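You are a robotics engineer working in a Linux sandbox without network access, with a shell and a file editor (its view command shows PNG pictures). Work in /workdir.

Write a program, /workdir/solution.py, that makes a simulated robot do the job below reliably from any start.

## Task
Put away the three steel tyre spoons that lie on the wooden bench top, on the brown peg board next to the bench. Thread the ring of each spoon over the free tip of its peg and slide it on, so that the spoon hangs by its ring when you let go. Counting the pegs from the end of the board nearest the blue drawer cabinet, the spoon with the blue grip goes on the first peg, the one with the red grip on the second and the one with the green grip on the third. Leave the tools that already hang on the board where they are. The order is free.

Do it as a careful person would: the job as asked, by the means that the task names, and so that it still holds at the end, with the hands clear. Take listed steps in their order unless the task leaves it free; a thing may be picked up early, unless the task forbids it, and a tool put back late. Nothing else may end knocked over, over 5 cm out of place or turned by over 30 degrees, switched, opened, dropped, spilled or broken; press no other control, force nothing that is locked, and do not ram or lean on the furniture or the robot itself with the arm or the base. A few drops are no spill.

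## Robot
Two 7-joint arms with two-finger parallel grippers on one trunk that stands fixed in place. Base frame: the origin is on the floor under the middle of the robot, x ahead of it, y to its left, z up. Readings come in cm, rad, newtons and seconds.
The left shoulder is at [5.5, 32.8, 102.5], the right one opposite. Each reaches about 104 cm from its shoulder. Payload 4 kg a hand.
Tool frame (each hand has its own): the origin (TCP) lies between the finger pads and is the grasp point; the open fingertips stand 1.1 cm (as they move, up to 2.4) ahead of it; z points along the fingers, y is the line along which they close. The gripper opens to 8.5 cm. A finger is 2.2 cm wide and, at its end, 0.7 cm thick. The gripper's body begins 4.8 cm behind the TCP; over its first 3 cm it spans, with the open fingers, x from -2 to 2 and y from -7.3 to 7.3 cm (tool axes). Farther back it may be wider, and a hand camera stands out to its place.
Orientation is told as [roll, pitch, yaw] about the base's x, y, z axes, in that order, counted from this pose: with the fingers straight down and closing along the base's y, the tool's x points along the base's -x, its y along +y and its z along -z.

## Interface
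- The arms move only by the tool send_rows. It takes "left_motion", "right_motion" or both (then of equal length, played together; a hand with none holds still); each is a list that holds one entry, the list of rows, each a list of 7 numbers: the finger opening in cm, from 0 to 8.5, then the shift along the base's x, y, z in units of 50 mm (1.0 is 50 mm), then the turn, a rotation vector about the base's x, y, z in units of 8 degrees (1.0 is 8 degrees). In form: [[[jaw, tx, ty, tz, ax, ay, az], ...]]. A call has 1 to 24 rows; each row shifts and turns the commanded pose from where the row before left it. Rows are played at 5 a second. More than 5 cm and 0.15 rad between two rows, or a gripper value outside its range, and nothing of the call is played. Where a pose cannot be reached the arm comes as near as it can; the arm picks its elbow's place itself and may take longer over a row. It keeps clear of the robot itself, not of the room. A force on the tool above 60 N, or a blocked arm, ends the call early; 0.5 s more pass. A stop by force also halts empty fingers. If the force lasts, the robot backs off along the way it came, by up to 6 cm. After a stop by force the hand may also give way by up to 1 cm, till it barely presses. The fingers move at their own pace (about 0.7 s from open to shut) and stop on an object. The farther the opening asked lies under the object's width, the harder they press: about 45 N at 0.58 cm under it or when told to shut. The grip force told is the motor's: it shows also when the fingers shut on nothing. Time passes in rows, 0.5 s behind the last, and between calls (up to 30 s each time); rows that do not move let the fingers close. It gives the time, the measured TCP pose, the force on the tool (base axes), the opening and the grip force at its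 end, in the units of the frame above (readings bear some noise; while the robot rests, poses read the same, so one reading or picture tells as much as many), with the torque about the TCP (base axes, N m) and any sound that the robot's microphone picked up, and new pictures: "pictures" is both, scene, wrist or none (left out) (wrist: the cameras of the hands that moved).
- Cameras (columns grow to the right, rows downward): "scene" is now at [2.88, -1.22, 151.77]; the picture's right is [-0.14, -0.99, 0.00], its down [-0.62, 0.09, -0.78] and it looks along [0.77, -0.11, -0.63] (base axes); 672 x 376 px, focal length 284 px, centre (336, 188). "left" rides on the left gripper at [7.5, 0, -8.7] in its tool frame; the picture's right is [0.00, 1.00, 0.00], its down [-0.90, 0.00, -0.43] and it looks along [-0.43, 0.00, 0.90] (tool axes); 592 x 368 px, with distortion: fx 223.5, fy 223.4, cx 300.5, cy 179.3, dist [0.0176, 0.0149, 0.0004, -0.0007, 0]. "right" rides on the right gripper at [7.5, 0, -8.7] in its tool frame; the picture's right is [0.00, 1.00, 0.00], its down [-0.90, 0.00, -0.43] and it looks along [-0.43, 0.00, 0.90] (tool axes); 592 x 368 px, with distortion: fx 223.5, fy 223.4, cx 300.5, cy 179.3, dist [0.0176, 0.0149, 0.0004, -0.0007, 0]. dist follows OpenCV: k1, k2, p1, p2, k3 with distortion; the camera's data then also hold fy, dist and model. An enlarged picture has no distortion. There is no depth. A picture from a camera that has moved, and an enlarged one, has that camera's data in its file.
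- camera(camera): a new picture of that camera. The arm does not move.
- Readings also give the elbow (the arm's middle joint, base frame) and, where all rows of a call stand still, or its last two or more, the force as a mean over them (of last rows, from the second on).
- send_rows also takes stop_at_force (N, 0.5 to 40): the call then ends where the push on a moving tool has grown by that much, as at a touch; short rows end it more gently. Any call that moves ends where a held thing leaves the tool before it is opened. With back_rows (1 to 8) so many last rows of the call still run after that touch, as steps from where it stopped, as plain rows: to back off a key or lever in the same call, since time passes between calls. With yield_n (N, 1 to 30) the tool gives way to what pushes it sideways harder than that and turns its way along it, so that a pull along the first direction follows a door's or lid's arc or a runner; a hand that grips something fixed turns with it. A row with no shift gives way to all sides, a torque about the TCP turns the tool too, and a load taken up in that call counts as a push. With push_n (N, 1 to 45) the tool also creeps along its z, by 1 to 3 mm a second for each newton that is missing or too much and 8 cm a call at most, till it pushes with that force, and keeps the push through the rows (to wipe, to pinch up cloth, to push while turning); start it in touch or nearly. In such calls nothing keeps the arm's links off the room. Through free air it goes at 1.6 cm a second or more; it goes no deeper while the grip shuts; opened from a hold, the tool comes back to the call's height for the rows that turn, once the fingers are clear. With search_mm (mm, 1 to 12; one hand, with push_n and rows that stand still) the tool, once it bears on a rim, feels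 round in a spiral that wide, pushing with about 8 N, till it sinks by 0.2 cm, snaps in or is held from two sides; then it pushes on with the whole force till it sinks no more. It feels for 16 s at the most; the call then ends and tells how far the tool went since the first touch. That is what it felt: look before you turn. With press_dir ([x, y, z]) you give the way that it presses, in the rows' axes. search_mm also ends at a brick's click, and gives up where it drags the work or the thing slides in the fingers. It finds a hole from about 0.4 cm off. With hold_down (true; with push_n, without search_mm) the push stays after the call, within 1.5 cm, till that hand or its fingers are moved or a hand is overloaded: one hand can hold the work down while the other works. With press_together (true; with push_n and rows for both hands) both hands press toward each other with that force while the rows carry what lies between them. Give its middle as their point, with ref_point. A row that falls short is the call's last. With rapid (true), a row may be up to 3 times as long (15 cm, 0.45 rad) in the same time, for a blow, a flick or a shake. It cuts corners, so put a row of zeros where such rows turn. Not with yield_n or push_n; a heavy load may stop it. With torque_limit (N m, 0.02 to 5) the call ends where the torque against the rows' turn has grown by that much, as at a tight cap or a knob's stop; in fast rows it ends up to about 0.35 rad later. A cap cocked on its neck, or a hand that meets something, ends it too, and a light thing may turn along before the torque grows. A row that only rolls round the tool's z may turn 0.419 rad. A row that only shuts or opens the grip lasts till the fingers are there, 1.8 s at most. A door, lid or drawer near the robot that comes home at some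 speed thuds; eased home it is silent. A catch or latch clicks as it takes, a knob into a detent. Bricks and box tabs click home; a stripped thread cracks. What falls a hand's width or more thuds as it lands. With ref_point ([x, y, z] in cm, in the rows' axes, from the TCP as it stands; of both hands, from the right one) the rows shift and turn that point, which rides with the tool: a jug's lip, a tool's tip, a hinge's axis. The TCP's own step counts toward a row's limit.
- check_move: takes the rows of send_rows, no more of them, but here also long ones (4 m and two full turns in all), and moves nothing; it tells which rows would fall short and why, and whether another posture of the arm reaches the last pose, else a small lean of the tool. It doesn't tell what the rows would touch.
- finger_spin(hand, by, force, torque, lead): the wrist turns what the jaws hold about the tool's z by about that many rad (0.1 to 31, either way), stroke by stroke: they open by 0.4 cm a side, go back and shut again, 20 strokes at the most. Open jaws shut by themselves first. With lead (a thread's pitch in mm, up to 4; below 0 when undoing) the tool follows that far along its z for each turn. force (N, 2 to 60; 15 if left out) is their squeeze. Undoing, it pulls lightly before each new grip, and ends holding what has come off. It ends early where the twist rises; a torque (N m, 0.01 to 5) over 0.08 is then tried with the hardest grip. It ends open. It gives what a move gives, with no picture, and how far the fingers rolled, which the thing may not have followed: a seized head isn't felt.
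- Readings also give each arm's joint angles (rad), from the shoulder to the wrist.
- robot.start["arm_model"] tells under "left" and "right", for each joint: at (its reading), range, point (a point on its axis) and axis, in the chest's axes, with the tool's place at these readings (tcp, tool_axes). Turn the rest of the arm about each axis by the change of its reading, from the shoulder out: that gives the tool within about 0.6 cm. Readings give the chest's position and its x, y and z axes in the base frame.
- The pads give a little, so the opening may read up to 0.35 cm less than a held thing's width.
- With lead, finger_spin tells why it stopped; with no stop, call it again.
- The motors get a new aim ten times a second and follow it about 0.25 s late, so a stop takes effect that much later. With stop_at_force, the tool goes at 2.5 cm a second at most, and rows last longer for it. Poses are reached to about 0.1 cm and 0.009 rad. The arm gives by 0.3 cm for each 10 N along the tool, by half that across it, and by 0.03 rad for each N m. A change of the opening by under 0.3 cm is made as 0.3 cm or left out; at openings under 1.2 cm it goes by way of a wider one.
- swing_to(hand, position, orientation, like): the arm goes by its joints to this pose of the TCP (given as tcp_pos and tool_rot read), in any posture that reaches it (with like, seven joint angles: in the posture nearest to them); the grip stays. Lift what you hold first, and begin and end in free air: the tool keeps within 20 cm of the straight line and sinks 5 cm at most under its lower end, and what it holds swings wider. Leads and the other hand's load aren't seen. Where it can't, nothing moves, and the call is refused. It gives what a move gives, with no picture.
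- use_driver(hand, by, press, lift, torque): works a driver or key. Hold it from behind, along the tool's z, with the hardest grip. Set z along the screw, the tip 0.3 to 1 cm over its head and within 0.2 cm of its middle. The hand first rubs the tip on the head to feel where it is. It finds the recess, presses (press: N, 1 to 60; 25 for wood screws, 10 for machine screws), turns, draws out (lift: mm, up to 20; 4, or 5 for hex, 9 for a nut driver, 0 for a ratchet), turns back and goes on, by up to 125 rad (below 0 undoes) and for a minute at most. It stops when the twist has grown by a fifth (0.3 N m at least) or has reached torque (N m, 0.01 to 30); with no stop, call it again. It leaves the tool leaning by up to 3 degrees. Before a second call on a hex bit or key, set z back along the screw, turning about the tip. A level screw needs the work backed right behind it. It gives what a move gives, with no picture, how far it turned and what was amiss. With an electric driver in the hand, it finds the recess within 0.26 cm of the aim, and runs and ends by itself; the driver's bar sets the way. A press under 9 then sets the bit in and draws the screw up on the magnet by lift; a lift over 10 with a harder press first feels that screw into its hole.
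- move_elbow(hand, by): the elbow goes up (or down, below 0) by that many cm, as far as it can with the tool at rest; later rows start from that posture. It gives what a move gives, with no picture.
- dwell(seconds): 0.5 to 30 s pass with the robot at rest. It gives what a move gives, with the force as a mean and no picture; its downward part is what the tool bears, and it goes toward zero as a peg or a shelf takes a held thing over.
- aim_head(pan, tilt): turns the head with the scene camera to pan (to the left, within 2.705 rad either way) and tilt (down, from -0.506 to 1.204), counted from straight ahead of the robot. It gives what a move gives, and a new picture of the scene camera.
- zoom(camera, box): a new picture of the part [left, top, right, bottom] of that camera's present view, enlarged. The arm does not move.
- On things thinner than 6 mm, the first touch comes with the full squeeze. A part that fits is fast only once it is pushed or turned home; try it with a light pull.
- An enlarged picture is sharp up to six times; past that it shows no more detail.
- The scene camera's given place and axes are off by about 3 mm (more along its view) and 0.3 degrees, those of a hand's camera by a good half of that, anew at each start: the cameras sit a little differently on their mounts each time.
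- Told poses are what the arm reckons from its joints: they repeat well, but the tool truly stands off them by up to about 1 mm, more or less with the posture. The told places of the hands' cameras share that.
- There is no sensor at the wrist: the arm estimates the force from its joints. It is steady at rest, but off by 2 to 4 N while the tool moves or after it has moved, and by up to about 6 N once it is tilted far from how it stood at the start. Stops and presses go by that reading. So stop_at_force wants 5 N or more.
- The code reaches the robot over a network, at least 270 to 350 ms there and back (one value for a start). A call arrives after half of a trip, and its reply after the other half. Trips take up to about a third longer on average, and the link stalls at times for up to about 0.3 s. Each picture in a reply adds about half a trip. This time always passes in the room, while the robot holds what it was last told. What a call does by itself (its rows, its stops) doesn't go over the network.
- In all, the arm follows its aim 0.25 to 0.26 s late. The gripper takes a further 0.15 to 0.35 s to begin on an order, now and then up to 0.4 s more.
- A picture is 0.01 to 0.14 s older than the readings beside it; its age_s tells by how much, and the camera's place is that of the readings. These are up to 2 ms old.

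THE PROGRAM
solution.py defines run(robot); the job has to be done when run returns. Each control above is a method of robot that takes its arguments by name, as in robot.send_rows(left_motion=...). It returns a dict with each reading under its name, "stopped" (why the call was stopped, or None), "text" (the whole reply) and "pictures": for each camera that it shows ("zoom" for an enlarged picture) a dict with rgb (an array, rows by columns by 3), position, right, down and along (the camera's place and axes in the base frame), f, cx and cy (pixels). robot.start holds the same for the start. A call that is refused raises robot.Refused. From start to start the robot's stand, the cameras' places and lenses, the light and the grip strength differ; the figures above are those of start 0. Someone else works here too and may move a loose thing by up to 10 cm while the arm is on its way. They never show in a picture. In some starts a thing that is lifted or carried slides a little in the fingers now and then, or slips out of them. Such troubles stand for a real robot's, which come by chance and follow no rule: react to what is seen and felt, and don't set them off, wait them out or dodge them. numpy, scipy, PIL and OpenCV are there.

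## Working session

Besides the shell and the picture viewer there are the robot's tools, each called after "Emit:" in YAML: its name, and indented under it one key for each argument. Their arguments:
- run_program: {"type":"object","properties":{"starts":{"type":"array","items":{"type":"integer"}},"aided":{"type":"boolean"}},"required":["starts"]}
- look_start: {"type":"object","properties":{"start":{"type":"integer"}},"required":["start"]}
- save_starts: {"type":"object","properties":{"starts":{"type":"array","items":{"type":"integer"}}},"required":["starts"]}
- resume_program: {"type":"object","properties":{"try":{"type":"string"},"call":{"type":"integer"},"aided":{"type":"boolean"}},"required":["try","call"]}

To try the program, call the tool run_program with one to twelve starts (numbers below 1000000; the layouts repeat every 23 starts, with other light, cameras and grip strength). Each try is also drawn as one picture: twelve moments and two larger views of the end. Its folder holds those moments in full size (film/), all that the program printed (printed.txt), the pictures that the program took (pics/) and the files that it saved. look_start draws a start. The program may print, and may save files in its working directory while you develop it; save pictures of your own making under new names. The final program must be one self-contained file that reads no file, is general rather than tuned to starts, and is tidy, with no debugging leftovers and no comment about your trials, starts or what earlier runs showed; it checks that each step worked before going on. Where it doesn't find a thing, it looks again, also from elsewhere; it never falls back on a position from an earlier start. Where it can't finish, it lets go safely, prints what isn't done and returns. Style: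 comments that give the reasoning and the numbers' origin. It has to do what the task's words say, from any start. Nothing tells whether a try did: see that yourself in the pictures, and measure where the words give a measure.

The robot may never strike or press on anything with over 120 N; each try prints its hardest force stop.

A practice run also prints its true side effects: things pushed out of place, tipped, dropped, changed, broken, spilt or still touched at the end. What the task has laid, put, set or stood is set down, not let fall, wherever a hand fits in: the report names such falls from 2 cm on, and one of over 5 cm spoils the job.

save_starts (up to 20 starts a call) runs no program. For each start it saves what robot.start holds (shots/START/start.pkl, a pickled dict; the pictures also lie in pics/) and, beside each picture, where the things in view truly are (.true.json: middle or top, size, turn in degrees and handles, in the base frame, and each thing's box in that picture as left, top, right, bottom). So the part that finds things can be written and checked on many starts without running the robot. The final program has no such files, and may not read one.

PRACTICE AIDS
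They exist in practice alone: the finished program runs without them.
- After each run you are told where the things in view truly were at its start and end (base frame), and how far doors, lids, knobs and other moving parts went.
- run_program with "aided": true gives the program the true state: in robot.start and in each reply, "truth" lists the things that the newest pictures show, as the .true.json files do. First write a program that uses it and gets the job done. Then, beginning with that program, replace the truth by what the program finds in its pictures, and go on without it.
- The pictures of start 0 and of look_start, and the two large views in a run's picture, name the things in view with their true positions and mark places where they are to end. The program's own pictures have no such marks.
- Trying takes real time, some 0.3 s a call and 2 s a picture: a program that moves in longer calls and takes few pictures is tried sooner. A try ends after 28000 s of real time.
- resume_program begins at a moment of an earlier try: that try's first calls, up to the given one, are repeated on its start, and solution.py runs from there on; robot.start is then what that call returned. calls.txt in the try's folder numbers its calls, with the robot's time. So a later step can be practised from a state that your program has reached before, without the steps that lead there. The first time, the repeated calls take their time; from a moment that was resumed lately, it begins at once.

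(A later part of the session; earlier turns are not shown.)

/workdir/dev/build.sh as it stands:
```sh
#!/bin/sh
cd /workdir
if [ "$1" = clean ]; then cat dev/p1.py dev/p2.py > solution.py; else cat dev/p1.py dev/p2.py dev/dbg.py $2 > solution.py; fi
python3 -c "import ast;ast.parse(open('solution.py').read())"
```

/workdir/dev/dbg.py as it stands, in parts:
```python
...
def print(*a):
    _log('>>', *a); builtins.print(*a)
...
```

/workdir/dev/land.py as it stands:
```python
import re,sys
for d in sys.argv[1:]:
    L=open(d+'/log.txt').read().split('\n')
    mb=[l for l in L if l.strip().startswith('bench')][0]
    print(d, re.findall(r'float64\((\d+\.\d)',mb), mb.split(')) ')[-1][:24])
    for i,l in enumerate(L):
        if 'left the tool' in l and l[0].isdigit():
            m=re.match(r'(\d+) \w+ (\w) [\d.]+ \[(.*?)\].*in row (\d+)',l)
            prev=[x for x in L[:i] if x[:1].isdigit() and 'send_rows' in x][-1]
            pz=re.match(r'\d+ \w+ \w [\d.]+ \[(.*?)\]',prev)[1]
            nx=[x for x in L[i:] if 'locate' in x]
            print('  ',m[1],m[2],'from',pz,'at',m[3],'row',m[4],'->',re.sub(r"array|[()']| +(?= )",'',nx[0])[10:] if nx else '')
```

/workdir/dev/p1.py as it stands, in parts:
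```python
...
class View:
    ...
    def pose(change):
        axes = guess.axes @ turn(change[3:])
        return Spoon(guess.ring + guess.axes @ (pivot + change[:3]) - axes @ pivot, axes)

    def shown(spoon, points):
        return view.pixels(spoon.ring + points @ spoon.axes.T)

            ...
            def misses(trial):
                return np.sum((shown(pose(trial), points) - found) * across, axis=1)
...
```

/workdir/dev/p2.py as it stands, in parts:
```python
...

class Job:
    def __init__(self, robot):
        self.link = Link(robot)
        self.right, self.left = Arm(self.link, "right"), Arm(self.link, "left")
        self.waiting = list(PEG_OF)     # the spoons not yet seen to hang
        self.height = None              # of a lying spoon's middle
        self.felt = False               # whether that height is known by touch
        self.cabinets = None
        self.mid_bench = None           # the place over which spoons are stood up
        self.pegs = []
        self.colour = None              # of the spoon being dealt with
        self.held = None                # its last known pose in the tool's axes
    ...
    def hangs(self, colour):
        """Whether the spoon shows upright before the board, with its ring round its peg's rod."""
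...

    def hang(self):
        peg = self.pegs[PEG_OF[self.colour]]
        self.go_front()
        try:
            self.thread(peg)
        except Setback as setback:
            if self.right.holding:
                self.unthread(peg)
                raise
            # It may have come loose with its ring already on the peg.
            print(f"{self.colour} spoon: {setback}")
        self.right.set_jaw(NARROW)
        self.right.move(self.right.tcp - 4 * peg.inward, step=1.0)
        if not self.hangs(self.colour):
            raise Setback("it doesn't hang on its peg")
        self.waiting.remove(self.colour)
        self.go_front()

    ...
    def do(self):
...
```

Emit:
run_program:
  starts: [40,41,46,57,63,72,85,91]

```text
start 40: the program ran to its end; ended at 268 s after 130 calls; force stops 0; side effects: none; picture: runs/020_start40/film.png
truly, at the start (base frame, cm): kart tyre spoon middle [33.0, 1.9, 86.5], turned 0.0 degrees; third peg top [80.9, -54.1, 138.3], turned -90.0 degrees; kart tyre spoon middle [40.9, 22.0, 86.5], turned 90.0 degrees; second peg top [80.9, -45.5, 138.3], turned -90.0 degrees; kart tyre spoon middle [48.6, -3.0, 86.5], turned 90.0 degrees; first peg top [80.9, -36.9, 138.3], turned -90.0 degrees; shop rag middle [40.8, 40.2, 86.1], its own corners [[50.7, 29.8, 86.1], [51.3, 49.5, 86.1], [31.4, 50.2, 86.1], [30.8, 30.5, 86.1]], 100% lying open; green valve cap drawer middle [75.3, 31.5, 114.5], slid to 0.0 (shut 0.0, open 14.0); snap-in stem drawer middle [75.3, 31.5, 106.0], slid to 0.0 (shut 0.0, open 14.0); black valve cap drawer middle [75.3, 45.0, 114.5], slid to 0.0 (shut 0.0, open 14.0); seventy millimetre extension drawer middle [75.3, 45.0, 106.0], slid to -0.0 (shut 0.0, open 14.0); black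 bolt drawer middle [75.3, 31.5, 97.5], slid to 0.0 (shut 0.0, open 14.0); silver valve cap drawer middle [75.3, 18.0, 114.5], slid to 0.0 (shut 0.0, open 14.0); clamp-in stem drawer middle [75.3, 18.0, 106.0], slid to 0.0 (shut 0.0, open 14.0); chrome bolt drawer middle [75.3, 45.0, 97.5], slid to 0.0 (shut 0.0, open 14.0); wheel stud middle [74.9, 17.1, 98.1], turned -83.0 degrees
truly, at the end (base frame, cm): kart tyre spoon middle [81.1, -54.1, 123.4], turned 90.0 degrees; third peg top [80.9, -54.1, 138.3], turned -90.0 degrees; kart tyre spoon middle [81.0, -45.5, 127.1], turned 90.0 degrees; second peg top [80.9, -45.5, 138.3], turned -90.0 degrees; kart tyre spoon middle [81.1, -36.9, 125.9], turned 90.0 degrees; first peg top [80.9, -36.9, 138.3], turned -90.0 degrees; shop rag middle [40.8, 40.2, 86.1], its own corners [[50.7, 29.8, 86.1], [51.3, 49.5, 86.1], [31.4, 50.2, 86.1], [30.8, 30.5, 86.1]], 100% lying open; hub nut spanner middle [81.5, -62.7, 122.3], turned -90.0 degrees; hub ring middle [38.0, 79.7, 86.5], turned -90.0 degrees; fifty millimetre extension drawer middle [75.3, -9.0, 114.5], slid to -0.0 (shut 0.0, open 14.0)
truly, parts that move: green valve cap drawer slides from 0 (shut) to 140 (open) mm: 0 at the start, 0 to 0 on the way, 0 at the end; snap-in stem drawer slides from 0 (shut) to 140 (open) mm: 0 at the start, 0 to 0 on the way, 0 at the end; black valve cap drawer slides from 0 (shut) to 140 (open) mm: 0 at the start, 0 to 0 on the way, 0 at the end; seventy millimetre extension drawer slides from 0 (shut) to 140 (open) mm: -0 at the start, -0 to -0 on the way, -0 at the end; black bolt drawer slides from 0 (shut) to 140 (open) mm: 0 at the start, 0 to 0 on the way, 0 at the end; silver valve cap drawer slides from 0 (shut)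 to 140 (open) mm: 0 at the start, 0 to 0 on the way, 0 at the end; clamp-in stem drawer slides from 0 (shut) to 140 (open) mm: 0 at the start, 0 to 0 on the way, 0 at the end; chrome bolt drawer slides from 0 (shut) to 140 (open) mm: 0 at the start, 0 to 0 on the way, 0 at the end
The blue spoon hangs on peg 1.
The red spoon hangs on peg 2.
The green spoon hangs on peg 3.

start 41: the program ran to its end; ended at 400 s after 197 calls; force stops 0; side effects: none; picture: runs/020_start41/film.png
truly, at the start (base frame, cm): kart tyre spoon middle [28.0, 1.9, 86.5], turned 0.0 degrees; kart tyre spoon middle [35.9, 22.0, 86.5], turned 90.0 degrees; second peg top [75.9, -45.5, 138.3], turned -90.0 degrees; kart tyre spoon middle [43.6, -3.0, 86.5], turned 90.0 degrees; first peg top [75.9, -36.9, 138.3], turned -90.0 degrees; shop rag middle [35.8, 40.2, 86.1], its own corners [[45.7, 29.8, 86.1], [46.3, 49.5, 86.1], [26.4, 50.2, 86.1], [25.8, 30.5, 86.1]], 100% lying open; green valve cap drawer middle [70.3, 31.5, 114.5], slid to 0.0 (shut 0.0, open 14.0); snap-in stem drawer middle [70.3, 31.5, 106.0], slid to 0.0 (shut 0.0, open 14.0); black valve cap drawer middle [70.3, 45.0, 114.5], slid to 0.0 (shut 0.0, open 14.0); seventy millimetre extension drawer middle [70.3, 45.0, 106.0], slid to -0.0 (shut 0.0, open 14.0); wheel bolt middle [69.8, 32.2, 97.8], turned -104.0 degrees; black bolt drawer middle [70.3, 31.5, 97.5], slid to 0.0 (shut 0.0, open 14.0); silver valve cap drawer middle [70.3, 18.0, 114.5], slid to 0.0 (shut 0.0, open 14.0); clamp-in stem drawer middle [70.3, 18.0, 106.0], slid to 0.0 (shut 0.0, open 14.0); wheel bolt middle [69.8, 45.4, 97.8], turned -90.0 degrees; chrome bolt drawer middle [70.3, 45.0, 97.5], slid to 0.0 (shut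 0.0, open 14.0)
truly, at the end (base frame, cm): kart tyre spoon middle [76.0, -54.1, 123.4], turned 90.0 degrees; third peg top [75.9, -54.1, 138.3], turned -90.0 degrees; kart tyre spoon middle [76.2, -45.5, 127.1], turned 90.0 degrees; second peg top [75.9, -45.5, 138.3], turned -90.0 degrees; kart tyre spoon middle [76.1, -36.9, 125.9], turned 90.0 degrees; first peg top [75.9, -36.9, 138.3], turned -90.0 degrees; shop rag middle [35.8, 40.2, 86.1], its own corners [[45.7, 29.8, 86.1], [46.3, 49.5, 86.1], [26.4, 50.2, 86.1], [25.8, 30.5, 86.1]], 100% lying open; hub nut spanner middle [76.5, -62.7, 122.3], turned -90.0 degrees; hub ring middle [33.0, 79.7, 86.5], turned -90.0 degrees; fifty millimetre extension drawer middle [70.3, -9.0, 114.5], slid to 0.0 (shut 0.0, open 14.0); black valve cap drawer middle [70.3, 45.0, 114.5], slid to 0.0 (shut 0.0, open 14.0)
truly, parts that move: green valve cap drawer slides from 0 (shut) to 140 (open) mm: 0 at the start, 0 to 0 on the way, 0 at the end; snap-in stem drawer slides from 0 (shut) to 140 (open) mm: 0 at the start, 0 to 0 on the way, 0 at the end; black valve cap drawer slides from 0 (shut) to 140 (open) mm: 0 at the start, 0 to 0 on the way, 0 at the end; seventy millimetre extension drawer slides from 0 (shut) to 140 (open) mm: -0 at the start, -0 to -0 on the way, -0 at the end; black bolt drawer slides from 0 (shut) to 140 (open) mm: 0 at the start, 0 to 0 on the way, 0 at the end; silver valve cap drawer slides from 0 (shut) to 140 (open) mm: 0 at the start, 0 to 0 on the way, 0 at the end; clamp-in stem drawer slides from 0 (shut) to 140 (open) mm: 0 at the start, 0 to 0 on the way, 0 at the end; chrome bolt drawer slides from 0 (shut) to 140 (open) mm: 0 at the start, 0 to 0 on the way, 0 at the end
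blue spoon: it sits too near the fingertips
blue spoon: a move was stopped (stopped in row 4 (right hand): the held thing left the tool; the commanded pose is now the measured one)
blue spoon: its grip no longer shows between the pads
The blue spoon hangs on peg 1.
The red spoon hangs on peg 2.
The green spoon hangs on peg 3.

start 46: the program ran to its end; ended at 269 s after 130 calls; force stops 0; side effects: none; picture: runs/020_start46/film.png
truly, at the start (base frame, cm): kart tyre spoon middle [33.0, -3.1, 86.5], turned 0.0 degrees; kart tyre spoon middle [40.9, 17.0, 86.5], turned 90.0 degrees; second peg top [80.9, -50.5, 138.3], turned -90.0 degrees; kart tyre spoon middle [48.6, -8.0, 86.5], turned 90.0 degrees; first peg top [80.9, -41.9, 138.3], turned -90.0 degrees; shop rag middle [40.8, 35.2, 86.1], its own corners [[50.7, 24.8, 86.1], [51.3, 44.5, 86.1], [31.4, 45.2, 86.1], [30.8, 25.5, 86.1]], 100% lying open; black valve cap drawer middle [75.3, 40.0, 114.5], slid to 0.0 (shut 0.0, open 14.0); green valve cap drawer middle [75.3, 26.5, 114.5], slid to 0.0 (shut 0.0, open 14.0); seventy millimetre extension drawer middle [75.3, 40.0, 106.0], slid to -0.0 (shut 0.0, open 14.0); snap-in stem drawer middle [75.3, 26.5, 106.0], slid to 0.0 (shut 0.0, open 14.0); chrome bolt drawer middle [75.3, 40.0, 97.5], slid to 0.0 (shut 0.0, open 14.0); black bolt drawer middle [75.3, 26.5, 97.5], slid to 0.0 (shut 0.0, open 14.0); fifty millimetre extension drawer middle [75.3, -14.0, 114.5], slid to -0.0 (shut 0.0, open 14.0); silver valve cap drawer middle [75.3, 13.0, 114.5], slid to 0.0 (shut 0.0, open 14.0); black nut drawer middle [75.3, -14.0, 106.0], slid to 0.0 (shut 0.0, open 14.0); clamp-in stem drawer middle [75.3, 13.0, 106.0], slid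 to 0.0 (shut 0.0, open 14.0)
truly, at the end (base frame, cm): kart tyre spoon middle [81.0, -59.2, 123.4], turned 91.0 degrees; third peg top [80.9, -59.1, 138.3], turned -90.0 degrees; kart tyre spoon middle [81.0, -50.5, 127.1], turned 91.0 degrees; second peg top [80.9, -50.5, 138.3], turned -90.0 degrees; kart tyre spoon middle [80.9, -41.9, 125.9], turned 90.0 degrees; first peg top [80.9, -41.9, 138.3], turned -90.0 degrees; shop rag middle [40.8, 35.2, 86.1], its own corners [[50.7, 24.8, 86.1], [51.3, 44.5, 86.1], [31.4, 45.2, 86.1], [30.8, 25.5, 86.1]], 100% lying open; hub ring middle [38.0, 74.7, 86.5], turned -90.0 degrees; fifty millimetre extension drawer middle [75.3, -14.0, 114.5], slid to -0.0 (shut 0.0, open 14.0); hub nut spanner middle [81.5, -67.7, 122.3], turned -90.0 degrees; black nut drawer middle [75.3, -14.0, 106.0], slid to 0.0 (shut 0.0, open 14.0)
truly, parts that move: black valve cap drawer slides from 0 (shut) to 140 (open) mm: 0 at the start, 0 to 0 on the way, 0 at the end; green valve cap drawer slides from 0 (shut) to 140 (open) mm: 0 at the start, 0 to 0 on the way, 0 at the end; seventy millimetre extension drawer slides from 0 (shut) to 140 (open) mm: -0 at the start, -0 to -0 on the way, -0 at the end; snap-in stem drawer slides from 0 (shut) to 140 (open) mm: 0 at the start, 0 to 0 on the way, 0 at the end; chrome bolt drawer slides from 0 (shut) to 140 (open) mm: 0 at the start, 0 to 0 on the way, 0 at the end; black bolt drawer slides from 0 (shut) to 140 (open) mm: 0 at the start, 0 to 0 on the way, 0 at the end; fifty millimetre extension drawer slides from 0 (shut) to 140 (open) mm: -0 at the start, -0 to -0 on the way, -0 at the end; silver valve cap drawer slides from 0 (shut) to 140 (open) mm: 0 at the start, 0 to 0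 on the way, 0 at the end
The blue spoon hangs on peg 1.
The red spoon hangs on peg 2.
The green spoon hangs on peg 3.

start 57: the program ran to its end; ended at 525 s after 241 calls; force stops 0; side effects: none; picture: runs/020_start57/film.png
truly, at the start (base frame, cm): kart tyre spoon middle [33.0, 1.9, 86.5], turned 0.0 degrees; third peg top [80.9, -54.1, 138.3], turned -90.0 degrees; kart tyre spoon middle [40.9, 22.0, 86.5], turned 90.0 degrees; second peg top [80.9, -45.5, 138.3], turned -90.0 degrees; kart tyre spoon middle [48.6, -3.0, 86.5], turned 90.0 degrees; first peg top [80.9, -36.9, 138.3], turned -90.0 degrees; shop rag middle [40.8, 40.2, 86.1], its own corners [[50.7, 29.8, 86.1], [51.3, 49.5, 86.1], [31.4, 50.2, 86.1], [30.8, 30.5, 86.1]], 100% lying open; green valve cap drawer middle [75.3, 31.5, 114.5], slid to 0.0 (shut 0.0, open 14.0); snap-in stem drawer middle [75.3, 31.5, 106.0], slid to 0.0 (shut 0.0, open 14.0); black valve cap drawer middle [75.3, 45.0, 114.5], slid to 0.0 (shut 0.0, open 14.0); seventy millimetre extension drawer middle [75.3, 45.0, 106.0], slid to 0.0 (shut 0.0, open 14.0); black bolt drawer middle [75.3, 31.5, 97.5], slid to 0.0 (shut 0.0, open 14.0); silver valve cap drawer middle [75.3, 18.0, 114.5], slid to 0.0 (shut 0.0, open 14.0); clamp-in stem drawer middle [75.3, 18.0, 106.0], slid to 0.0 (shut 0.0, open 14.0); chrome bolt drawer middle [75.3, 45.0, 97.5], slid to 0.0 (shut 0.0, open 14.0); wheel stud middle [74.9, 17.1, 98.1], turned -83.0 degrees
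truly, at the end (base frame, cm): kart tyre spoon middle [81.1, -54.1, 123.4], turned 90.0 degrees; third peg top [80.9, -54.1, 138.3], turned -90.0 degrees; kart tyre spoon middle [81.1, -45.5, 127.1], turned 90.0 degrees; second peg top [80.9, -45.5, 138.3], turned -90.0 degrees; kart tyre spoon middle [81.1, -36.9, 125.9], turned 90.0 degrees; first peg top [80.9, -36.9, 138.3], turned -90.0 degrees; shop rag middle [40.8, 40.2, 86.1], its own corners [[50.7, 29.8, 86.1], [51.3, 49.5, 86.1], [31.4, 50.2, 86.1], [30.8, 30.5, 86.1]], 100% lying open; hub nut spanner middle [81.5, -62.7, 122.3], turned -90.0 degrees; hub ring middle [38.0, 79.7, 86.5], turned -90.0 degrees; fifty millimetre extension drawer middle [75.3, -9.0, 114.5], slid to 0.0 (shut 0.0, open 14.0)
truly, parts that move: green valve cap drawer slides from 0 (shut) to 140 (open) mm: 0 at the start, 0 to 0 on the way, 0 at the end; snap-in stem drawer slides from 0 (shut) to 140 (open) mm: 0 at the start, 0 to 0 on the way, 0 at the end; black valve cap drawer slides from 0 (shut) to 140 (open) mm: 0 at the start, 0 to 0 on the way, 0 at the end; seventy millimetre extension drawer slides from 0 (shut) to 140 (open) mm: 0 at the start, 0 to 0 on the way, 0 at the end; black bolt drawer slides from 0 (shut) to 140 (open) mm: 0 at the start, 0 to 0 on the way, 0 at the end; silver valve cap drawer slides from 0 (shut) to 140 (open) mm: 0 at the start, 0 to 0 on the way, 0 at the end; clamp-in stem drawer slides from 0 (shut) to 140 (open) mm: 0 at the start, 0 to 0 on the way, 0 at the end; chrome bolt drawer slides from 0 (shut) to 140 (open) mm: 0 at the start, 0 to 0 on the way, 0 at the end
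blue spoon: it no longer lies where it did
blue spoon: its grip no longer shows between the pads
green spoon: a move was stopped (stopped in row 15 (right hand): the held thing left the tool; the commanded pose is now the measured one)
The blue spoon hangs on peg 1.
The red spoon hangs on peg 2.
The green spoon hangs on peg 3.

start 63: the program ran to its end; ended at 468 s after 214 calls; force stops 0; side effects: none; picture: runs/020_start63/film.png
truly, at the start (base frame, cm): kart tyre spoon middle [33.0, 1.9, 86.5], turned 0.0 degrees; third peg top [80.9, -54.1, 138.3], turned -90.0 degrees; kart tyre spoon middle [40.9, 22.0, 86.5], turned 90.0 degrees; second peg top [80.9, -45.5, 138.3], turned -90.0 degrees; kart tyre spoon middle [48.6, -3.0, 86.5], turned 90.0 degrees; first peg top [80.9, -36.9, 138.3], turned -90.0 degrees; shop rag middle [40.8, 40.2, 86.1], its own corners [[50.7, 29.8, 86.1], [51.3, 49.5, 86.1], [31.4, 50.2, 86.1], [30.8, 30.5, 86.1]], 100% lying open; green valve cap drawer middle [75.3, 31.5, 114.5], slid to 0.0 (shut 0.0, open 14.0); snap-in stem drawer middle [75.3, 31.5, 106.0], slid to 0.0 (shut 0.0, open 14.0); black valve cap drawer middle [75.3, 45.0, 114.5], slid to 0.0 (shut 0.0, open 14.0); seventy millimetre extension drawer middle [75.3, 45.0, 106.0], slid to 0.0 (shut 0.0, open 14.0); black bolt drawer middle [75.3, 31.5, 97.5], slid to 0.0 (shut 0.0, open 14.0); silver valve cap drawer middle [75.3, 18.0, 114.5], slid to 0.0 (shut 0.0, open 14.0); clamp-in stem drawer middle [75.3, 18.0, 106.0], slid to 0.0 (shut 0.0, open 14.0); chrome bolt drawer middle [75.3, 45.0, 97.5], slid to 0.0 (shut 0.0, open 14.0); spare stud drawer middle [75.3, 18.0, 97.5], slid to 0.0 (shut 0.0, open 14.0)
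truly, at the end (base frame, cm): kart tyre spoon middle [81.2, -54.1, 123.4], turned 90.0 degrees; third peg top [80.9, -54.1, 138.3], turned -90.0 degrees; kart tyre spoon middle [81.3, -45.5, 127.1], turned 90.0 degrees; second peg top [80.9, -45.5, 138.3], turned -90.0 degrees; kart tyre spoon middle [81.2, -36.9, 125.9], turned 90.0 degrees; first peg top [80.9, -36.9, 138.3], turned -90.0 degrees; shop rag middle [40.8, 40.2, 86.1], its own corners [[50.7, 29.8, 86.1], [51.3, 49.5, 86.1], [31.4, 50.2, 86.1], [30.8, 30.5, 86.1]], 100% lying open; hub nut spanner middle [81.5, -62.7, 122.3], turned -90.0 degrees; hub ring middle [38.0, 79.7, 86.5], turned -90.0 degrees; fifty millimetre extension drawer middle [75.3, -9.0, 114.5], slid to -0.0 (shut 0.0, open 14.0)
truly, parts that move: green valve cap drawer slides from 0 (shut) to 140 (open) mm: 0 at the start, 0 to 0 on the way, 0 at the end; snap-in stem drawer slides from 0 (shut) to 140 (open) mm: 0 at the start, 0 to 0 on the way, 0 at the end; black valve cap drawer slides from 0 (shut) to 140 (open) mm: 0 at the start, 0 to 0 on the way, 0 at the end; seventy millimetre extension drawer slides from 0 (shut) to 140 (open) mm: 0 at the start, 0 to 0 on the way, 0 at the end; black bolt drawer slides from 0 (shut) to 140 (open) mm: 0 at the start, 0 to 0 on the way, 0 at the end; silver valve cap drawer slides from 0 (shut) to 140 (open) mm: 0 at the start, 0 to 0 on the way, 0 at the end; clamp-in stem drawer slides from 0 (shut) to 140 (open) mm: 0 at the start, 0 to 0 on the way, 0 at the end; chrome bolt drawer slides from 0 (shut) to 140 (open) mm: 0 at the start, 0 to 0 on the way, 0 at the end
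green spoon: its grip no longer shows between the pads
green spoon: a move was stopped (stopped in row 17 (right hand): the held thing left the tool; the commanded pose is now the measured one)
The blue spoon hangs on peg 1.
The red spoon hangs on peg 2.
The green spoon hangs on peg 3.

start 72: the program ran to its end; ended at 289 s after 139 calls; force stops 0; side effects: none; picture: runs/020_start72/film.png
truly, at the start (base frame, cm): kart tyre spoon middle [33.0, -3.1, 86.5], turned 0.0 degrees; third peg top [80.9, -59.1, 138.3], turned -90.0 degrees; kart tyre spoon middle [40.9, 17.0, 86.5], turned 90.0 degrees; second peg top [80.9, -50.5, 138.3], turned -90.0 degrees; kart tyre spoon middle [48.6, -8.0, 86.5], turned 90.0 degrees; first peg top [80.9, -41.9, 138.3], turned -90.0 degrees; shop rag middle [40.8, 35.2, 86.1], its own corners [[50.7, 24.8, 86.1], [51.3, 44.5, 86.1], [31.4, 45.2, 86.1], [30.8, 25.5, 86.1]], 100% lying open; black valve cap drawer middle [75.3, 40.0, 114.5], slid to 0.0 (shut 0.0, open 14.0); green valve cap drawer middle [75.3, 26.5, 114.5], slid to -0.0 (shut 0.0, open 14.0); seventy millimetre extension drawer middle [75.3, 40.0, 106.0], slid to 0.0 (shut 0.0, open 14.0); snap-in stem drawer middle [75.3, 26.5, 106.0], slid to 0.0 (shut 0.0, open 14.0); chrome bolt drawer middle [75.3, 40.0, 97.5], slid to 0.0 (shut 0.0, open 14.0); black bolt drawer middle [75.3, 26.5, 97.5], slid to 0.0 (shut 0.0, open 14.0); fifty millimetre extension drawer middle [75.3, -14.0, 114.5], slid to -0.0 (shut 0.0, open 14.0); silver valve cap drawer middle [75.3, 13.0, 114.5], slid to 0.0 (shut 0.0, open 14.0); black nut drawer middle [75.3, -14.0, 106.0], slid to 0.0 (shut 0.0, open 14.0)
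truly, at the end (base frame, cm): kart tyre spoon middle [81.1, -59.1, 123.4], turned 90.0 degrees; third peg top [80.9, -59.1, 138.3], turned -90.0 degrees; kart tyre spoon middle [81.0, -50.5, 127.1], turned 90.0 degrees; second peg top [80.9, -50.5, 138.3], turned -90.0 degrees; kart tyre spoon middle [81.2, -41.9, 125.9], turned 90.0 degrees; first peg top [80.9, -41.9, 138.3], turned -90.0 degrees; shop rag middle [40.8, 35.2, 86.1], its own corners [[50.7, 24.8, 86.1], [51.3, 44.5, 86.1], [31.4, 45.2, 86.1], [30.8, 25.5, 86.1]], 100% lying open; hub ring middle [38.0, 74.7, 86.5], turned -90.0 degrees; fifty millimetre extension drawer middle [75.3, -14.0, 114.5], slid to -0.0 (shut 0.0, open 14.0); hub nut spanner middle [81.5, -67.7, 122.3], turned -90.0 degrees; black nut drawer middle [75.3, -14.0, 106.0], slid to 0.0 (shut 0.0, open 14.0)
truly, parts that move: black valve cap drawer slides from 0 (shut) to 140 (open) mm: 0 at the start, 0 to 0 on the way, 0 at the end; green valve cap drawer slides from 0 (shut) to 140 (open) mm: -0 at the start, -0 to -0 on the way, -0 at the end; seventy millimetre extension drawer slides from 0 (shut) to 140 (open) mm: 0 at the start, 0 to 0 on the way, 0 at the end; snap-in stem drawer slides from 0 (shut) to 140 (open) mm: 0 at the start, 0 to 0 on the way, 0 at the end; chrome bolt drawer slides from 0 (shut) to 140 (open) mm: 0 at the start, 0 to 0 on the way, 0 at the end; black bolt drawer slides from 0 (shut) to 140 (open) mm: 0 at the start, 0 to 0 on the way, 0 at the end; fifty millimetre extension drawer slides from 0 (shut) to 140 (open) mm: -0 at the start, -0 to -0 on the way, -0 at the end; silver valve cap drawer slides from 0 (shut) to 140 (open) mm: 0 at the start, 0 to 0 on the way, 0 at the end
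red spoon: it no longer lies where it did
The blue spoon hangs on peg 1.
The red spoon hangs on peg 2.
The green spoon hangs on peg 3.

start 85: the program ran to its end; ended at 296 s after 139 calls; force stops 0; side effects: none; picture: runs/020_start85/film.png
truly, at the start (base frame, cm): kart tyre spoon middle [28.0, 1.9, 86.5], turned 0.0 degrees; third peg top [75.9, -54.1, 138.3], turned -90.0 degrees; kart tyre spoon middle [35.9, 22.0, 86.5], turned 90.0 degrees; second peg top [75.9, -45.5, 138.3], turned -90.0 degrees; kart tyre spoon middle [43.6, -3.0, 86.5], turned 90.0 degrees; first peg top [75.9, -36.9, 138.3], turned -90.0 degrees; shop rag middle [35.8, 40.2, 86.1], its own corners [[45.7, 29.8, 86.1], [46.3, 49.5, 86.1], [26.4, 50.2, 86.1], [25.8, 30.5, 86.1]], 100% lying open; green valve cap drawer middle [70.3, 31.5, 114.5], slid to 0.0 (shut 0.0, open 14.0); snap-in stem drawer middle [70.3, 31.5, 106.0], slid to 0.0 (shut 0.0, open 14.0); black valve cap drawer middle [70.3, 45.0, 114.5], slid to 0.0 (shut 0.0, open 14.0); seventy millimetre extension drawer middle [70.3, 45.0, 106.0], slid to 0.0 (shut 0.0, open 14.0); black bolt drawer middle [70.3, 31.5, 97.5], slid to 0.0 (shut 0.0, open 14.0); silver valve cap drawer middle [70.3, 18.0, 114.5], slid to 0.0 (shut 0.0, open 14.0); clamp-in stem drawer middle [70.3, 18.0, 106.0], slid to 0.0 (shut 0.0, open 14.0); wheel bolt middle [69.8, 45.4, 97.8], turned -90.0 degrees; chrome bolt drawer middle [70.3, 45.0, 97.5], slid to 0.0 (shut 0.0, open 14.0)
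truly, at the end (base frame, cm): kart tyre spoon middle [76.2, -54.1, 123.4], turned 90.0 degrees; third peg top [75.9, -54.1, 138.3], turned -90.0 degrees; kart tyre spoon middle [76.2, -45.5, 127.1], turned 90.0 degrees; second peg top [75.9, -45.5, 138.3], turned -90.0 degrees; kart tyre spoon middle [76.0, -36.9, 125.9], turned 90.0 degrees; first peg top [75.9, -36.9, 138.3], turned -90.0 degrees; shop rag middle [35.8, 40.2, 86.1], its own corners [[45.7, 29.8, 86.1], [46.3, 49.5, 86.1], [26.4, 50.2, 86.1], [25.8, 30.5, 86.1]], 100% lying open; hub nut spanner middle [76.5, -62.7, 122.3], turned -90.0 degrees; hub ring middle [33.0, 79.7, 86.5], turned -90.0 degrees; fifty millimetre extension drawer middle [70.3, -9.0, 114.5], slid to -0.0 (shut 0.0, open 14.0); black valve cap drawer middle [70.3, 45.0, 114.5], slid to 0.0 (shut 0.0, open 14.0)
truly, parts that move: green valve cap drawer slides from 0 (shut) to 140 (open) mm: 0 at the start, 0 to 0 on the way, 0 at the end; snap-in stem drawer slides from 0 (shut) to 140 (open) mm: 0 at the start, 0 to 0 on the way, 0 at the end; black valve cap drawer slides from 0 (shut) to 140 (open) mm: 0 at the start, 0 to 0 on the way, 0 at the end; seventy millimetre extension drawer slides from 0 (shut) to 140 (open) mm: 0 at the start, 0 to 0 on the way, 0 at the end; black bolt drawer slides from 0 (shut) to 140 (open) mm: 0 at the start, 0 to 0 on the way, 0 at the end; silver valve cap drawer slides from 0 (shut) to 140 (open) mm: 0 at the start, 0 to 0 on the way, 0 at the end; clamp-in stem drawer slides from 0 (shut) to 140 (open) mm: 0 at the start, 0 to 0 on the way, 0 at the end; chrome bolt drawer slides from 0 (shut) to 140 (open) mm: 0 at the start, 0 to 0 on the way, 0 at the end
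red spoon: it no longer lies where it did
The blue spoon hangs on peg 1.
The red spoon hangs on peg 2.
The green spoon hangs on peg 3.

start 91: the program ran to its end; ended at 276 s after 130 calls; force stops 0; side effects: none; picture: runs/020_start91/film.png
truly, at the start (base frame, cm): kart tyre spoon middle [33.0, 1.9, 86.5], turned 0.0 degrees; third peg top [80.9, -54.1, 138.3], turned -90.0 degrees; kart tyre spoon middle [40.9, 22.0, 86.5], turned 90.0 degrees; second peg top [80.9, -45.5, 138.3], turned -90.0 degrees; kart tyre spoon middle [48.6, -3.0, 86.5], turned 90.0 degrees; first peg top [80.9, -36.9, 138.3], turned -90.0 degrees; shop rag middle [40.8, 40.2, 86.1], its own corners [[50.7, 29.8, 86.1], [51.3, 49.5, 86.1], [31.4, 50.2, 86.1], [30.8, 30.5, 86.1]], 100% lying open; green valve cap drawer middle [75.3, 31.5, 114.5], slid to 0.0 (shut 0.0, open 14.0); snap-in stem drawer middle [75.3, 31.5, 106.0], slid to 0.0 (shut 0.0, open 14.0); black valve cap drawer middle [75.3, 45.0, 114.5], slid to 0.0 (shut 0.0, open 14.0); seventy millimetre extension drawer middle [75.3, 45.0, 106.0], slid to -0.0 (shut 0.0, open 14.0); black bolt drawer middle [75.3, 31.5, 97.5], slid to 0.0 (shut 0.0, open 14.0); silver valve cap drawer middle [75.3, 18.0, 114.5], slid to 0.0 (shut 0.0, open 14.0); clamp-in stem drawer middle [75.3, 18.0, 106.0], slid to 0.0 (shut 0.0, open 14.0); chrome bolt drawer middle [75.3, 45.0, 97.5], slid to 0.0 (shut 0.0, open 14.0); spare stud drawer middle [75.3, 18.0, 97.5], slid to 0.0 (shut 0.0, open 14.0)
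truly, at the end (base frame, cm): kart tyre spoon middle [81.2, -54.1, 123.4], turned 90.0 degrees; third peg top [80.9, -54.1, 138.3], turned -90.0 degrees; kart tyre spoon middle [81.1, -45.5, 127.1], turned 90.0 degrees; second peg top [80.9, -45.5, 138.3], turned -90.0 degrees; kart tyre spoon middle [81.1, -36.9, 125.9], turned 90.0 degrees; first peg top [80.9, -36.9, 138.3], turned -90.0 degrees; shop rag middle [40.8, 40.2, 86.1], its own corners [[50.7, 29.8, 86.1], [51.3, 49.5, 86.1], [31.4, 50.2, 86.1], [30.8, 30.5, 86.1]], 100% lying open; hub nut spanner middle [81.5, -62.7, 122.3], turned -90.0 degrees; hub ring middle [38.0, 79.7, 86.5], turned -90.0 degrees; fifty millimetre extension drawer middle [75.3, -9.0, 114.5], slid to -0.0 (shut 0.0, open 14.0)
truly, parts that move: green valve cap drawer slides from 0 (shut) to 140 (open) mm: 0 at the start, 0 to 0 on the way, 0 at the end; snap-in stem drawer slides from 0 (shut) to 140 (open) mm: 0 at the start, 0 to 0 on the way, 0 at the end; black valve cap drawer slides from 0 (shut) to 140 (open) mm: 0 at the start, 0 to 0 on the way, 0 at the end; seventy millimetre extension drawer slides from 0 (shut) to 140 (open) mm: -0 at the start, -0 to -0 on the way, -0 at the end; black bolt drawer slides from 0 (shut) to 140 (open) mm: 0 at the start, 0 to 0 on the way, 0 at the end; silver valve cap drawer slides from 0 (shut) to 140 (open) mm: 0 at the start, 0 to 0 on the way, 0 at the end; clamp-in stem drawer slides from 0 (shut) to 140 (open) mm: 0 at the start, 0 to 0 on the way, 0 at the end; chrome bolt drawer slides from 0 (shut) to 140 (open) mm: 0 at the start, 0 to 0 on the way, 0 at the end
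The blue spoon hangs on peg 1.
The red spoon hangs on peg 2.
The green spoon hangs on peg 3.
```

```bash
cd /workdir; python3 dev/land.py runs/020_* | grep -v "^runs" | cut -c1-150; python3 - <<'EOF'
import glob,re,numpy as np
for d in sorted(glob.glob('runs/017_*')+glob.glob('runs/020_*')):
    L=open(d+'/log.txt').read().split('\n')
    pegs=[l for l in L if l.strip().startswith('pegs')]
    near=np.array([[float(x) for x in re.findall(r'-?\d+\.\d*',m)] for m in re.findall(r'array\(\[(.*?)\]\)',pegs[-1])])[:3]
    F=[np.linalg.norm(eval(m)) for l in L for m in re.findall(r' F (\[.*?\])',l)]
    miss=[np.abs([float(x) for x in re.findall(r'-?\d+\.\d*',l)]) for l in L if 'ring_miss' in l]
    print(d[5:],'surveys',len(pegs),'lyingNone',sum(('lying' in l and 'None' in l) for l in L),'locNone',sum(('locate' in l and 'None' in l) for l in L),
      'hangsFalse',sum(('hangs' in l and 'False' in l) for l in L),'shifts',sum(('best_hold' in l and 'None' in l) for l in L),'Fmax %.0f'%max(F),'miss',np.median(miss,axis=0).round(2), 'tips',near[0].round(1),np.diff(near[:,1]).round(2))
EOF
```

```text
   98 r from 39.66, 14.58, 88.39 at 39.61, 14.6, 92.44 row 4 -> lue] -> ring, [44.43, 20.77, 86.59], u, [0.6, 0.8, 0. ]
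   168 r from 44.49, 10.08, 92.35 at 44.44, 10.11, 110.81 row 15 -> reen] -> ring, [65.33, 25.49, 86.64], u, [0.74, 0.67, 0. ]
   142 r from 44.78, 9.8, 92.3 at 44.87, 9.77, 111.48 row 17 -> reen] -> ring, [63.25, 36.81, 86.76], u, [0.52, 0.85, 0. ]
017_start11 surveys 2 lyingNone 0 locNone 0 hangsFalse 0 shifts 0 Fmax 4 miss [0.02 0.04 0.07] tips [ 77.1 -36.8 138.3] [-8.6 -8.6]
017_start13 surveys 2 lyingNone 0 locNone 0 hangsFalse 0 shifts 2 Fmax 6 miss [0.03 0.04 0.04] tips [ 71.9 -36.6 138.3] [-8.59 -8.6 ]
017_start14 surveys 2 lyingNone 0 locNone 0 hangsFalse 0 shifts 2 Fmax 6 miss [0.04 0.04 0.05] tips [ 76.7 -36.7 138.8] [-8.61 -8.64]
017_start16 surveys 2 lyingNone 0 locNone 0 hangsFalse 0 shifts 0 Fmax 8 miss [0.04 0.05 0.04] tips [ 71.9 -37.  138.5] [-8.64 -8.59]
017_start17 surveys 2 lyingNone 0 locNone 0 hangsFalse 0 shifts 0 Fmax 5 miss [0.03 0.03 0.03] tips [ 76.8 -36.5 138.6] [-8.62 -8.62]
017_start18 surveys 2 lyingNone 0 locNone 0 hangsFalse 0 shifts 0 Fmax 10 miss [0.06 0.02 0.04] tips [ 71.5 -36.6 138.5] [-8.59 -8.62]
017_start4 surveys 2 lyingNone 0 locNone 0 hangsFalse 0 shifts 0 Fmax 6 miss [0.07 0.04 0.06] tips [ 71.7 -36.9 138.7] [-8.62 -8.64]
017_start8 surveys 2 lyingNone 0 locNone 0 hangsFalse 0 shifts 5 Fmax 6 miss [0.06 0.03 0.04] tips [ 76.8 -36.7 138.6] [-8.6  -8.62]
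020_start40 surveys 2 lyingNone 0 locNone 0 hangsFalse 0 shifts 0 Fmax 3 miss [0.05 0.04 0.03] tips [ 76.7 -36.7 138.4] [-8.62 -8.62]
020_start41 surveys 2 lyingNone 0 locNone 0 hangsFalse 0 shifts 0 Fmax 5 miss [0.03 0.02 0.04] tips [ 71.7 -37.  138.3] [-8.61 -8.61]
020_start46 surveys 2 lyingNone 0 locNone 0 hangsFalse 0 shifts 0 Fmax 6 miss [0.04 0.01 0.04] tips [ 77.  -41.7 138.2] [-8.57 -8.6 ]
020_start57 surveys 2 lyingNone 0 locNone 0 hangsFalse 0 shifts 5 Fmax 7 miss [0.04 0.04 0.04] tips [ 77.2 -36.7 138.3] [-8.61 -8.62]
020_start63 surveys 2 lyingNone 0 locNone 0 hangsFalse 0 shifts 5 Fmax 6 miss [0.03 0.04 0.05] tips [ 76.9 -36.8 138.7] [-8.63 -8.64]
020_start72 surveys 2 lyingNone 0 locNone 0 hangsFalse 0 shifts 0 Fmax 8 miss [0.02 0.04 0.05] tips [ 77.1 -41.6 138.2] [-8.6  -8.61]
020_start85 surveys 2 lyingNone 0 locNone 0 hangsFalse 0 shifts 0 Fmax 5 miss [0.04 0.02 0.03] tips [ 71.6 -36.8 138.3] [-8.6  -8.64]
020_start91 surveys 2 lyingNone 0 locNone 0 hangsFalse 0 shifts 0 Fmax 6 miss [0.01 0.02 0.05] tips [ 76.9 -36.6 138.5] [-8.6  -8.61]
```

```bash
cd /workdir; dev/build.sh clean; python3 - <<'EOF'
import ast,re
s=open('solution.py').read(); t=ast.parse(s)
names=set()
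for n in ast.walk(t):
    if isinstance(n,(ast.FunctionDef,ast.ClassDef)): names.add(n.name)
    if isinstance(n,ast.Name) and isinstance(n.ctx,ast.Store): names.add(n.id)
    if isinstance(n,ast.Attribute) and isinstance(n.ctx,ast.Store): names.add(n.attr)
    if isinstance(n,ast.alias): names.add(n.asname or n.name)
    if isinstance(n,ast.arg): names.add(n.arg)
print('used once:',[x for x in names if len(re.findall(r'\b'+re.escape(x)+r'\b',s))<2])
print('long:',[i+1 for i,l in enumerate(s.split('\n')) if len(l)>120], 'lines',s.count('\n'))
print([l for l in s.split('\n') if re.search(r'\b(trial|tries|start \d|earlier run|open\(|pickle|debug|truth)',l)])
EOF
sed -n 1,78p solution.py; sed -n '/    def put_away/,$p' solution.py
```

```text
used once: ['run']
long: [] lines 1124
['            def misses(trial):', '                return np.sum((shown(pose(trial), points) - found) * across, axis=1)', '            change = least_squares(lambda trial: np.r_[weight * misses(trial), trial / leeway], change).x']
"""Hang the three tyre spoons that lie on the bench on the first three pegs of the board.

The head camera finds a spoon and the right hand takes it from above by its coloured grip, with the
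ring right in front of the hand's camera. Low over the bench the hand tips forward until the spoon is
upright; then it carries it to the board and threads it. That one camera measures both ring and peg,
so its mounting error cancels.

Every step is checked. After a setback (a spoon was moved, has slid or has slipped out) whatever is
still held is laid back on the bench, and the spoon is looked for and taken afresh. The left hand only
brings over spoons that the right one can't take where they lie.

Lengths are in cm, angles in rad and forces in N.
"""
import itertools
from collections import namedtuple
from contextlib import suppress

import cv2
import numpy as np
from scipy import ndimage
from scipy.optimize import least_squares
from scipy.spatial.transform import Rotation

UP = np.array([0.0, 0.0, 1.0])

# Place of each spoon in the row of pegs, as the task gives it.
PEG_OF = {"blue": 0, "red": 1, "green": 2}

# The spoons' measures, read off close pictures of the hand camera. Only their lengths differ.
HOLE_RADIUS, RING_RADIUS, STEEL_HALF = 1.07, 1.8, 0.25
GRIP_FROM, GRIP_TO = 3.05, 10.85        # the grip's two ends, counted from the ring's middle
GRIP_WIDTH, GRIP_HALF = 2.4, 0.5        # its width and half its thickness
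SHAFT_WIDTH = 1.9
BLADE_END = {"blue": 24.5, "red": 22.0, "green": 29.5}      # also from the ring's middle

# The pegs' measures, found likewise: a level rod whose last centimetre is bent upward.
PEG_RADIUS, PEG_LENGTH, TIP_RISE, TIP_RUN = 0.3, 9.0, 0.5, 1.0
FLANGE_RADIUS = 0.9
KNOB_DEPTH = 3.5                        # the drawers' knobs stand out so far over the cabinets' foot

# The hand. With the jaws narrowed the fingertips stand 2.2 ahead of the TCP, and 0.2 more when shut
# on a grip. Lifted that much off the bench before they shut, they hold a spoon's middle 1.9 ahead.
NARROW, WIDE = 4.2, 8.5
TIPS_AHEAD, TIPS_LIFT, PAD_AHEAD = 2.2, 0.2, 1.9
# Its outline seen along the fingers (tool x, y): camera, wrist housing, narrowed fingers, wrist.
HAND_OUTLINE = np.array([[x, side * y, 0.0] for x, y in ((10, 2), (8.5, 4.6), (2, 5.3), (-2, 5.3), (-4.7, 2))
                         for side in (-1, 1)])
# How far from the ring to take hold, best first. Up to 9.7 the pads lie wholly on the grip and the
# camera, 7.5 from the TCP, sees the hole. Farther down the shaft will do to move a spoon on the bench.
HOLDS_TO_HANG = (8.2, 8.9, 9.6)
HOLDS_TO_SHIFT = (9.6, 12.2, 13.6, 15.0, 16.4)
MOST_TILT = np.radians(25)              # tipped further in the fingers, a spoon brings the camera too near the peg
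# Fingers that carry an upright spoon point up by this much, so that it slides into the hand if it
# slides at all. The longest blade then still passes the board at 3 when the ring is over the tip.
LEAN = np.radians(8)
MOST_CREEP = 0.45                       # toward the fingertips: half of what the pads cover of a grip

# Stations in the free air, set by the robot's own build: before each shoulder for a hand that points
# down, and higher up for the right hand when it is level. The joint angles are those of a posture
# that has the elbow up and outward, and the wrist joints near the middle of their ranges.
HOME = {"right": np.array([40.0, -38.0, 115.0]), "left": np.array([26.0, 52.0, 115.0])}
POSTURE = {"right": [-0.09, 0.07, 0.07, 1.45, 0.0, 1.62, 0.16], "left": [-0.6, 0.05, 0.0, 1.55, 0.0, 1.55, 0.6]}
FRONT = np.array([50.0, -40.0, 132.0])
# The head looks ahead first, then to the left and right by about a third of its field of view.
PANS = (0.1, 0.6, -0.4)

# A spoon's pose: the ring's middle, and axes (columns) toward the ring, across, and into its face.
# These are the axes of a tool that holds the spoon squarely.
Spoon = namedtuple("Spoon", "ring axes")
# A tool's pose; with axes None it stays turned as it is.
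Pose = namedtuple("Pose", "tcp axes")
# A peg: the middle of the tip's end face, and the level direction from there to the board.
Peg = namedtuple("Peg", "tip inward")
# The cabinets' foot: the level direction square to it, and its distance that way from the origin.
Cabinets = namedtuple("Cabinets", "toward distance")


# ------------------------------------------------------------------------------------- geometry
    def put_away(self, colour):
        """Hang one spoon, beginning afresh from a new look at the bench after each setback."""
        self.colour = colour
        # It is kept at for long, since a spoon left lying at mid-bench is in the way of the others.
        for _ in range(20):
            try:
                self.pick()
                self.stand_up()
                self.hang()
                return
            except Setback as setback:
                print(f"{colour} spoon: {setback}")
                self.clear_away()
                if isinstance(setback, Blocked):
                    return
                if isinstance(setback, Missed):
                    with suppress(Setback):
                        self.survey_pegs()
                    self.go_front()

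    def do(self):
        # The left hand only helps out. It first draws back from the drawers, as a swing needs room.
        self.left.move(HOME["left"])
        self.left.take_posture()
        self.right.take_posture()
        self.survey_bench()
        self.survey_pegs()
        self.go_front()
        order = list(self.waiting)
        # A spoon that is hidden or hemmed in gets its turn again when the others are off the bench.
        for _ in order:
            tried = list(self.waiting)
            for colour in tried:
                self.put_away(colour)
            self.go_front()
            self.waiting = [colour for colour in order if not self.hangs(colour)]
            self.go_front()
            if self.waiting in ([], tried):
                break


def run(robot):
    job = Job(robot)
    try:
        job.do()
    except Setback as setback:
        print(f"Giving up: {setback}")
        if job.colour is not None:
            with suppress(Setback):
                job.clear_away()
    for colour in PEG_OF:
        print(f"Not done: the {colour} spoon is not on its peg." if colour in job.waiting
              else f"The {colour} spoon hangs on peg {PEG_OF[colour] + 1}.")
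```

```bash
cd /workdir; python3 - <<'EOF'
p='dev/p1.py'; s=open(p).read()
s=s.replace("def misses(trial):","def misses(delta):").replace("shown(pose(trial), points)","shown(pose(delta), points)").replace("lambda trial: np.r_[weight * misses(trial), trial / leeway]","lambda delta: np.r_[weight * misses(delta), delta / leeway]")
open(p,'w').write(s)
p='dev/p2.py'; s=open(p).read()
s=s.replace("# It is kept at for long, since a spoon left lying at mid-bench is in the way of the others.","# Many attempts are allowed, since a spoon left lying at mid-bench would be in the others' way.")
s=s.replace('''    def hang(self):
''','''    def hang(self):
        """Carry the upright spoon to its peg, thread it, let go and see that it hangs."""
''')
s=s.replace('''    def do(self):
''','''    def do(self):
        """Survey bench and board, hang the spoons, and look the row over once more at the end."""
''')
s=s.replace('''class Job:
''','''class Job:
    """The steps of the job, and what has been found out about the room so far."""

''')
open(p,'w').write(s)
EOF
dev/build.sh clean; grep -c "pickle\|log.txt" solution.py; md5sum solution.py; cp solution.py dev/final_candidate.py
```

```text
0
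3ab0df1a53d1976f992aea4cda1fd3ea  solution.py
```

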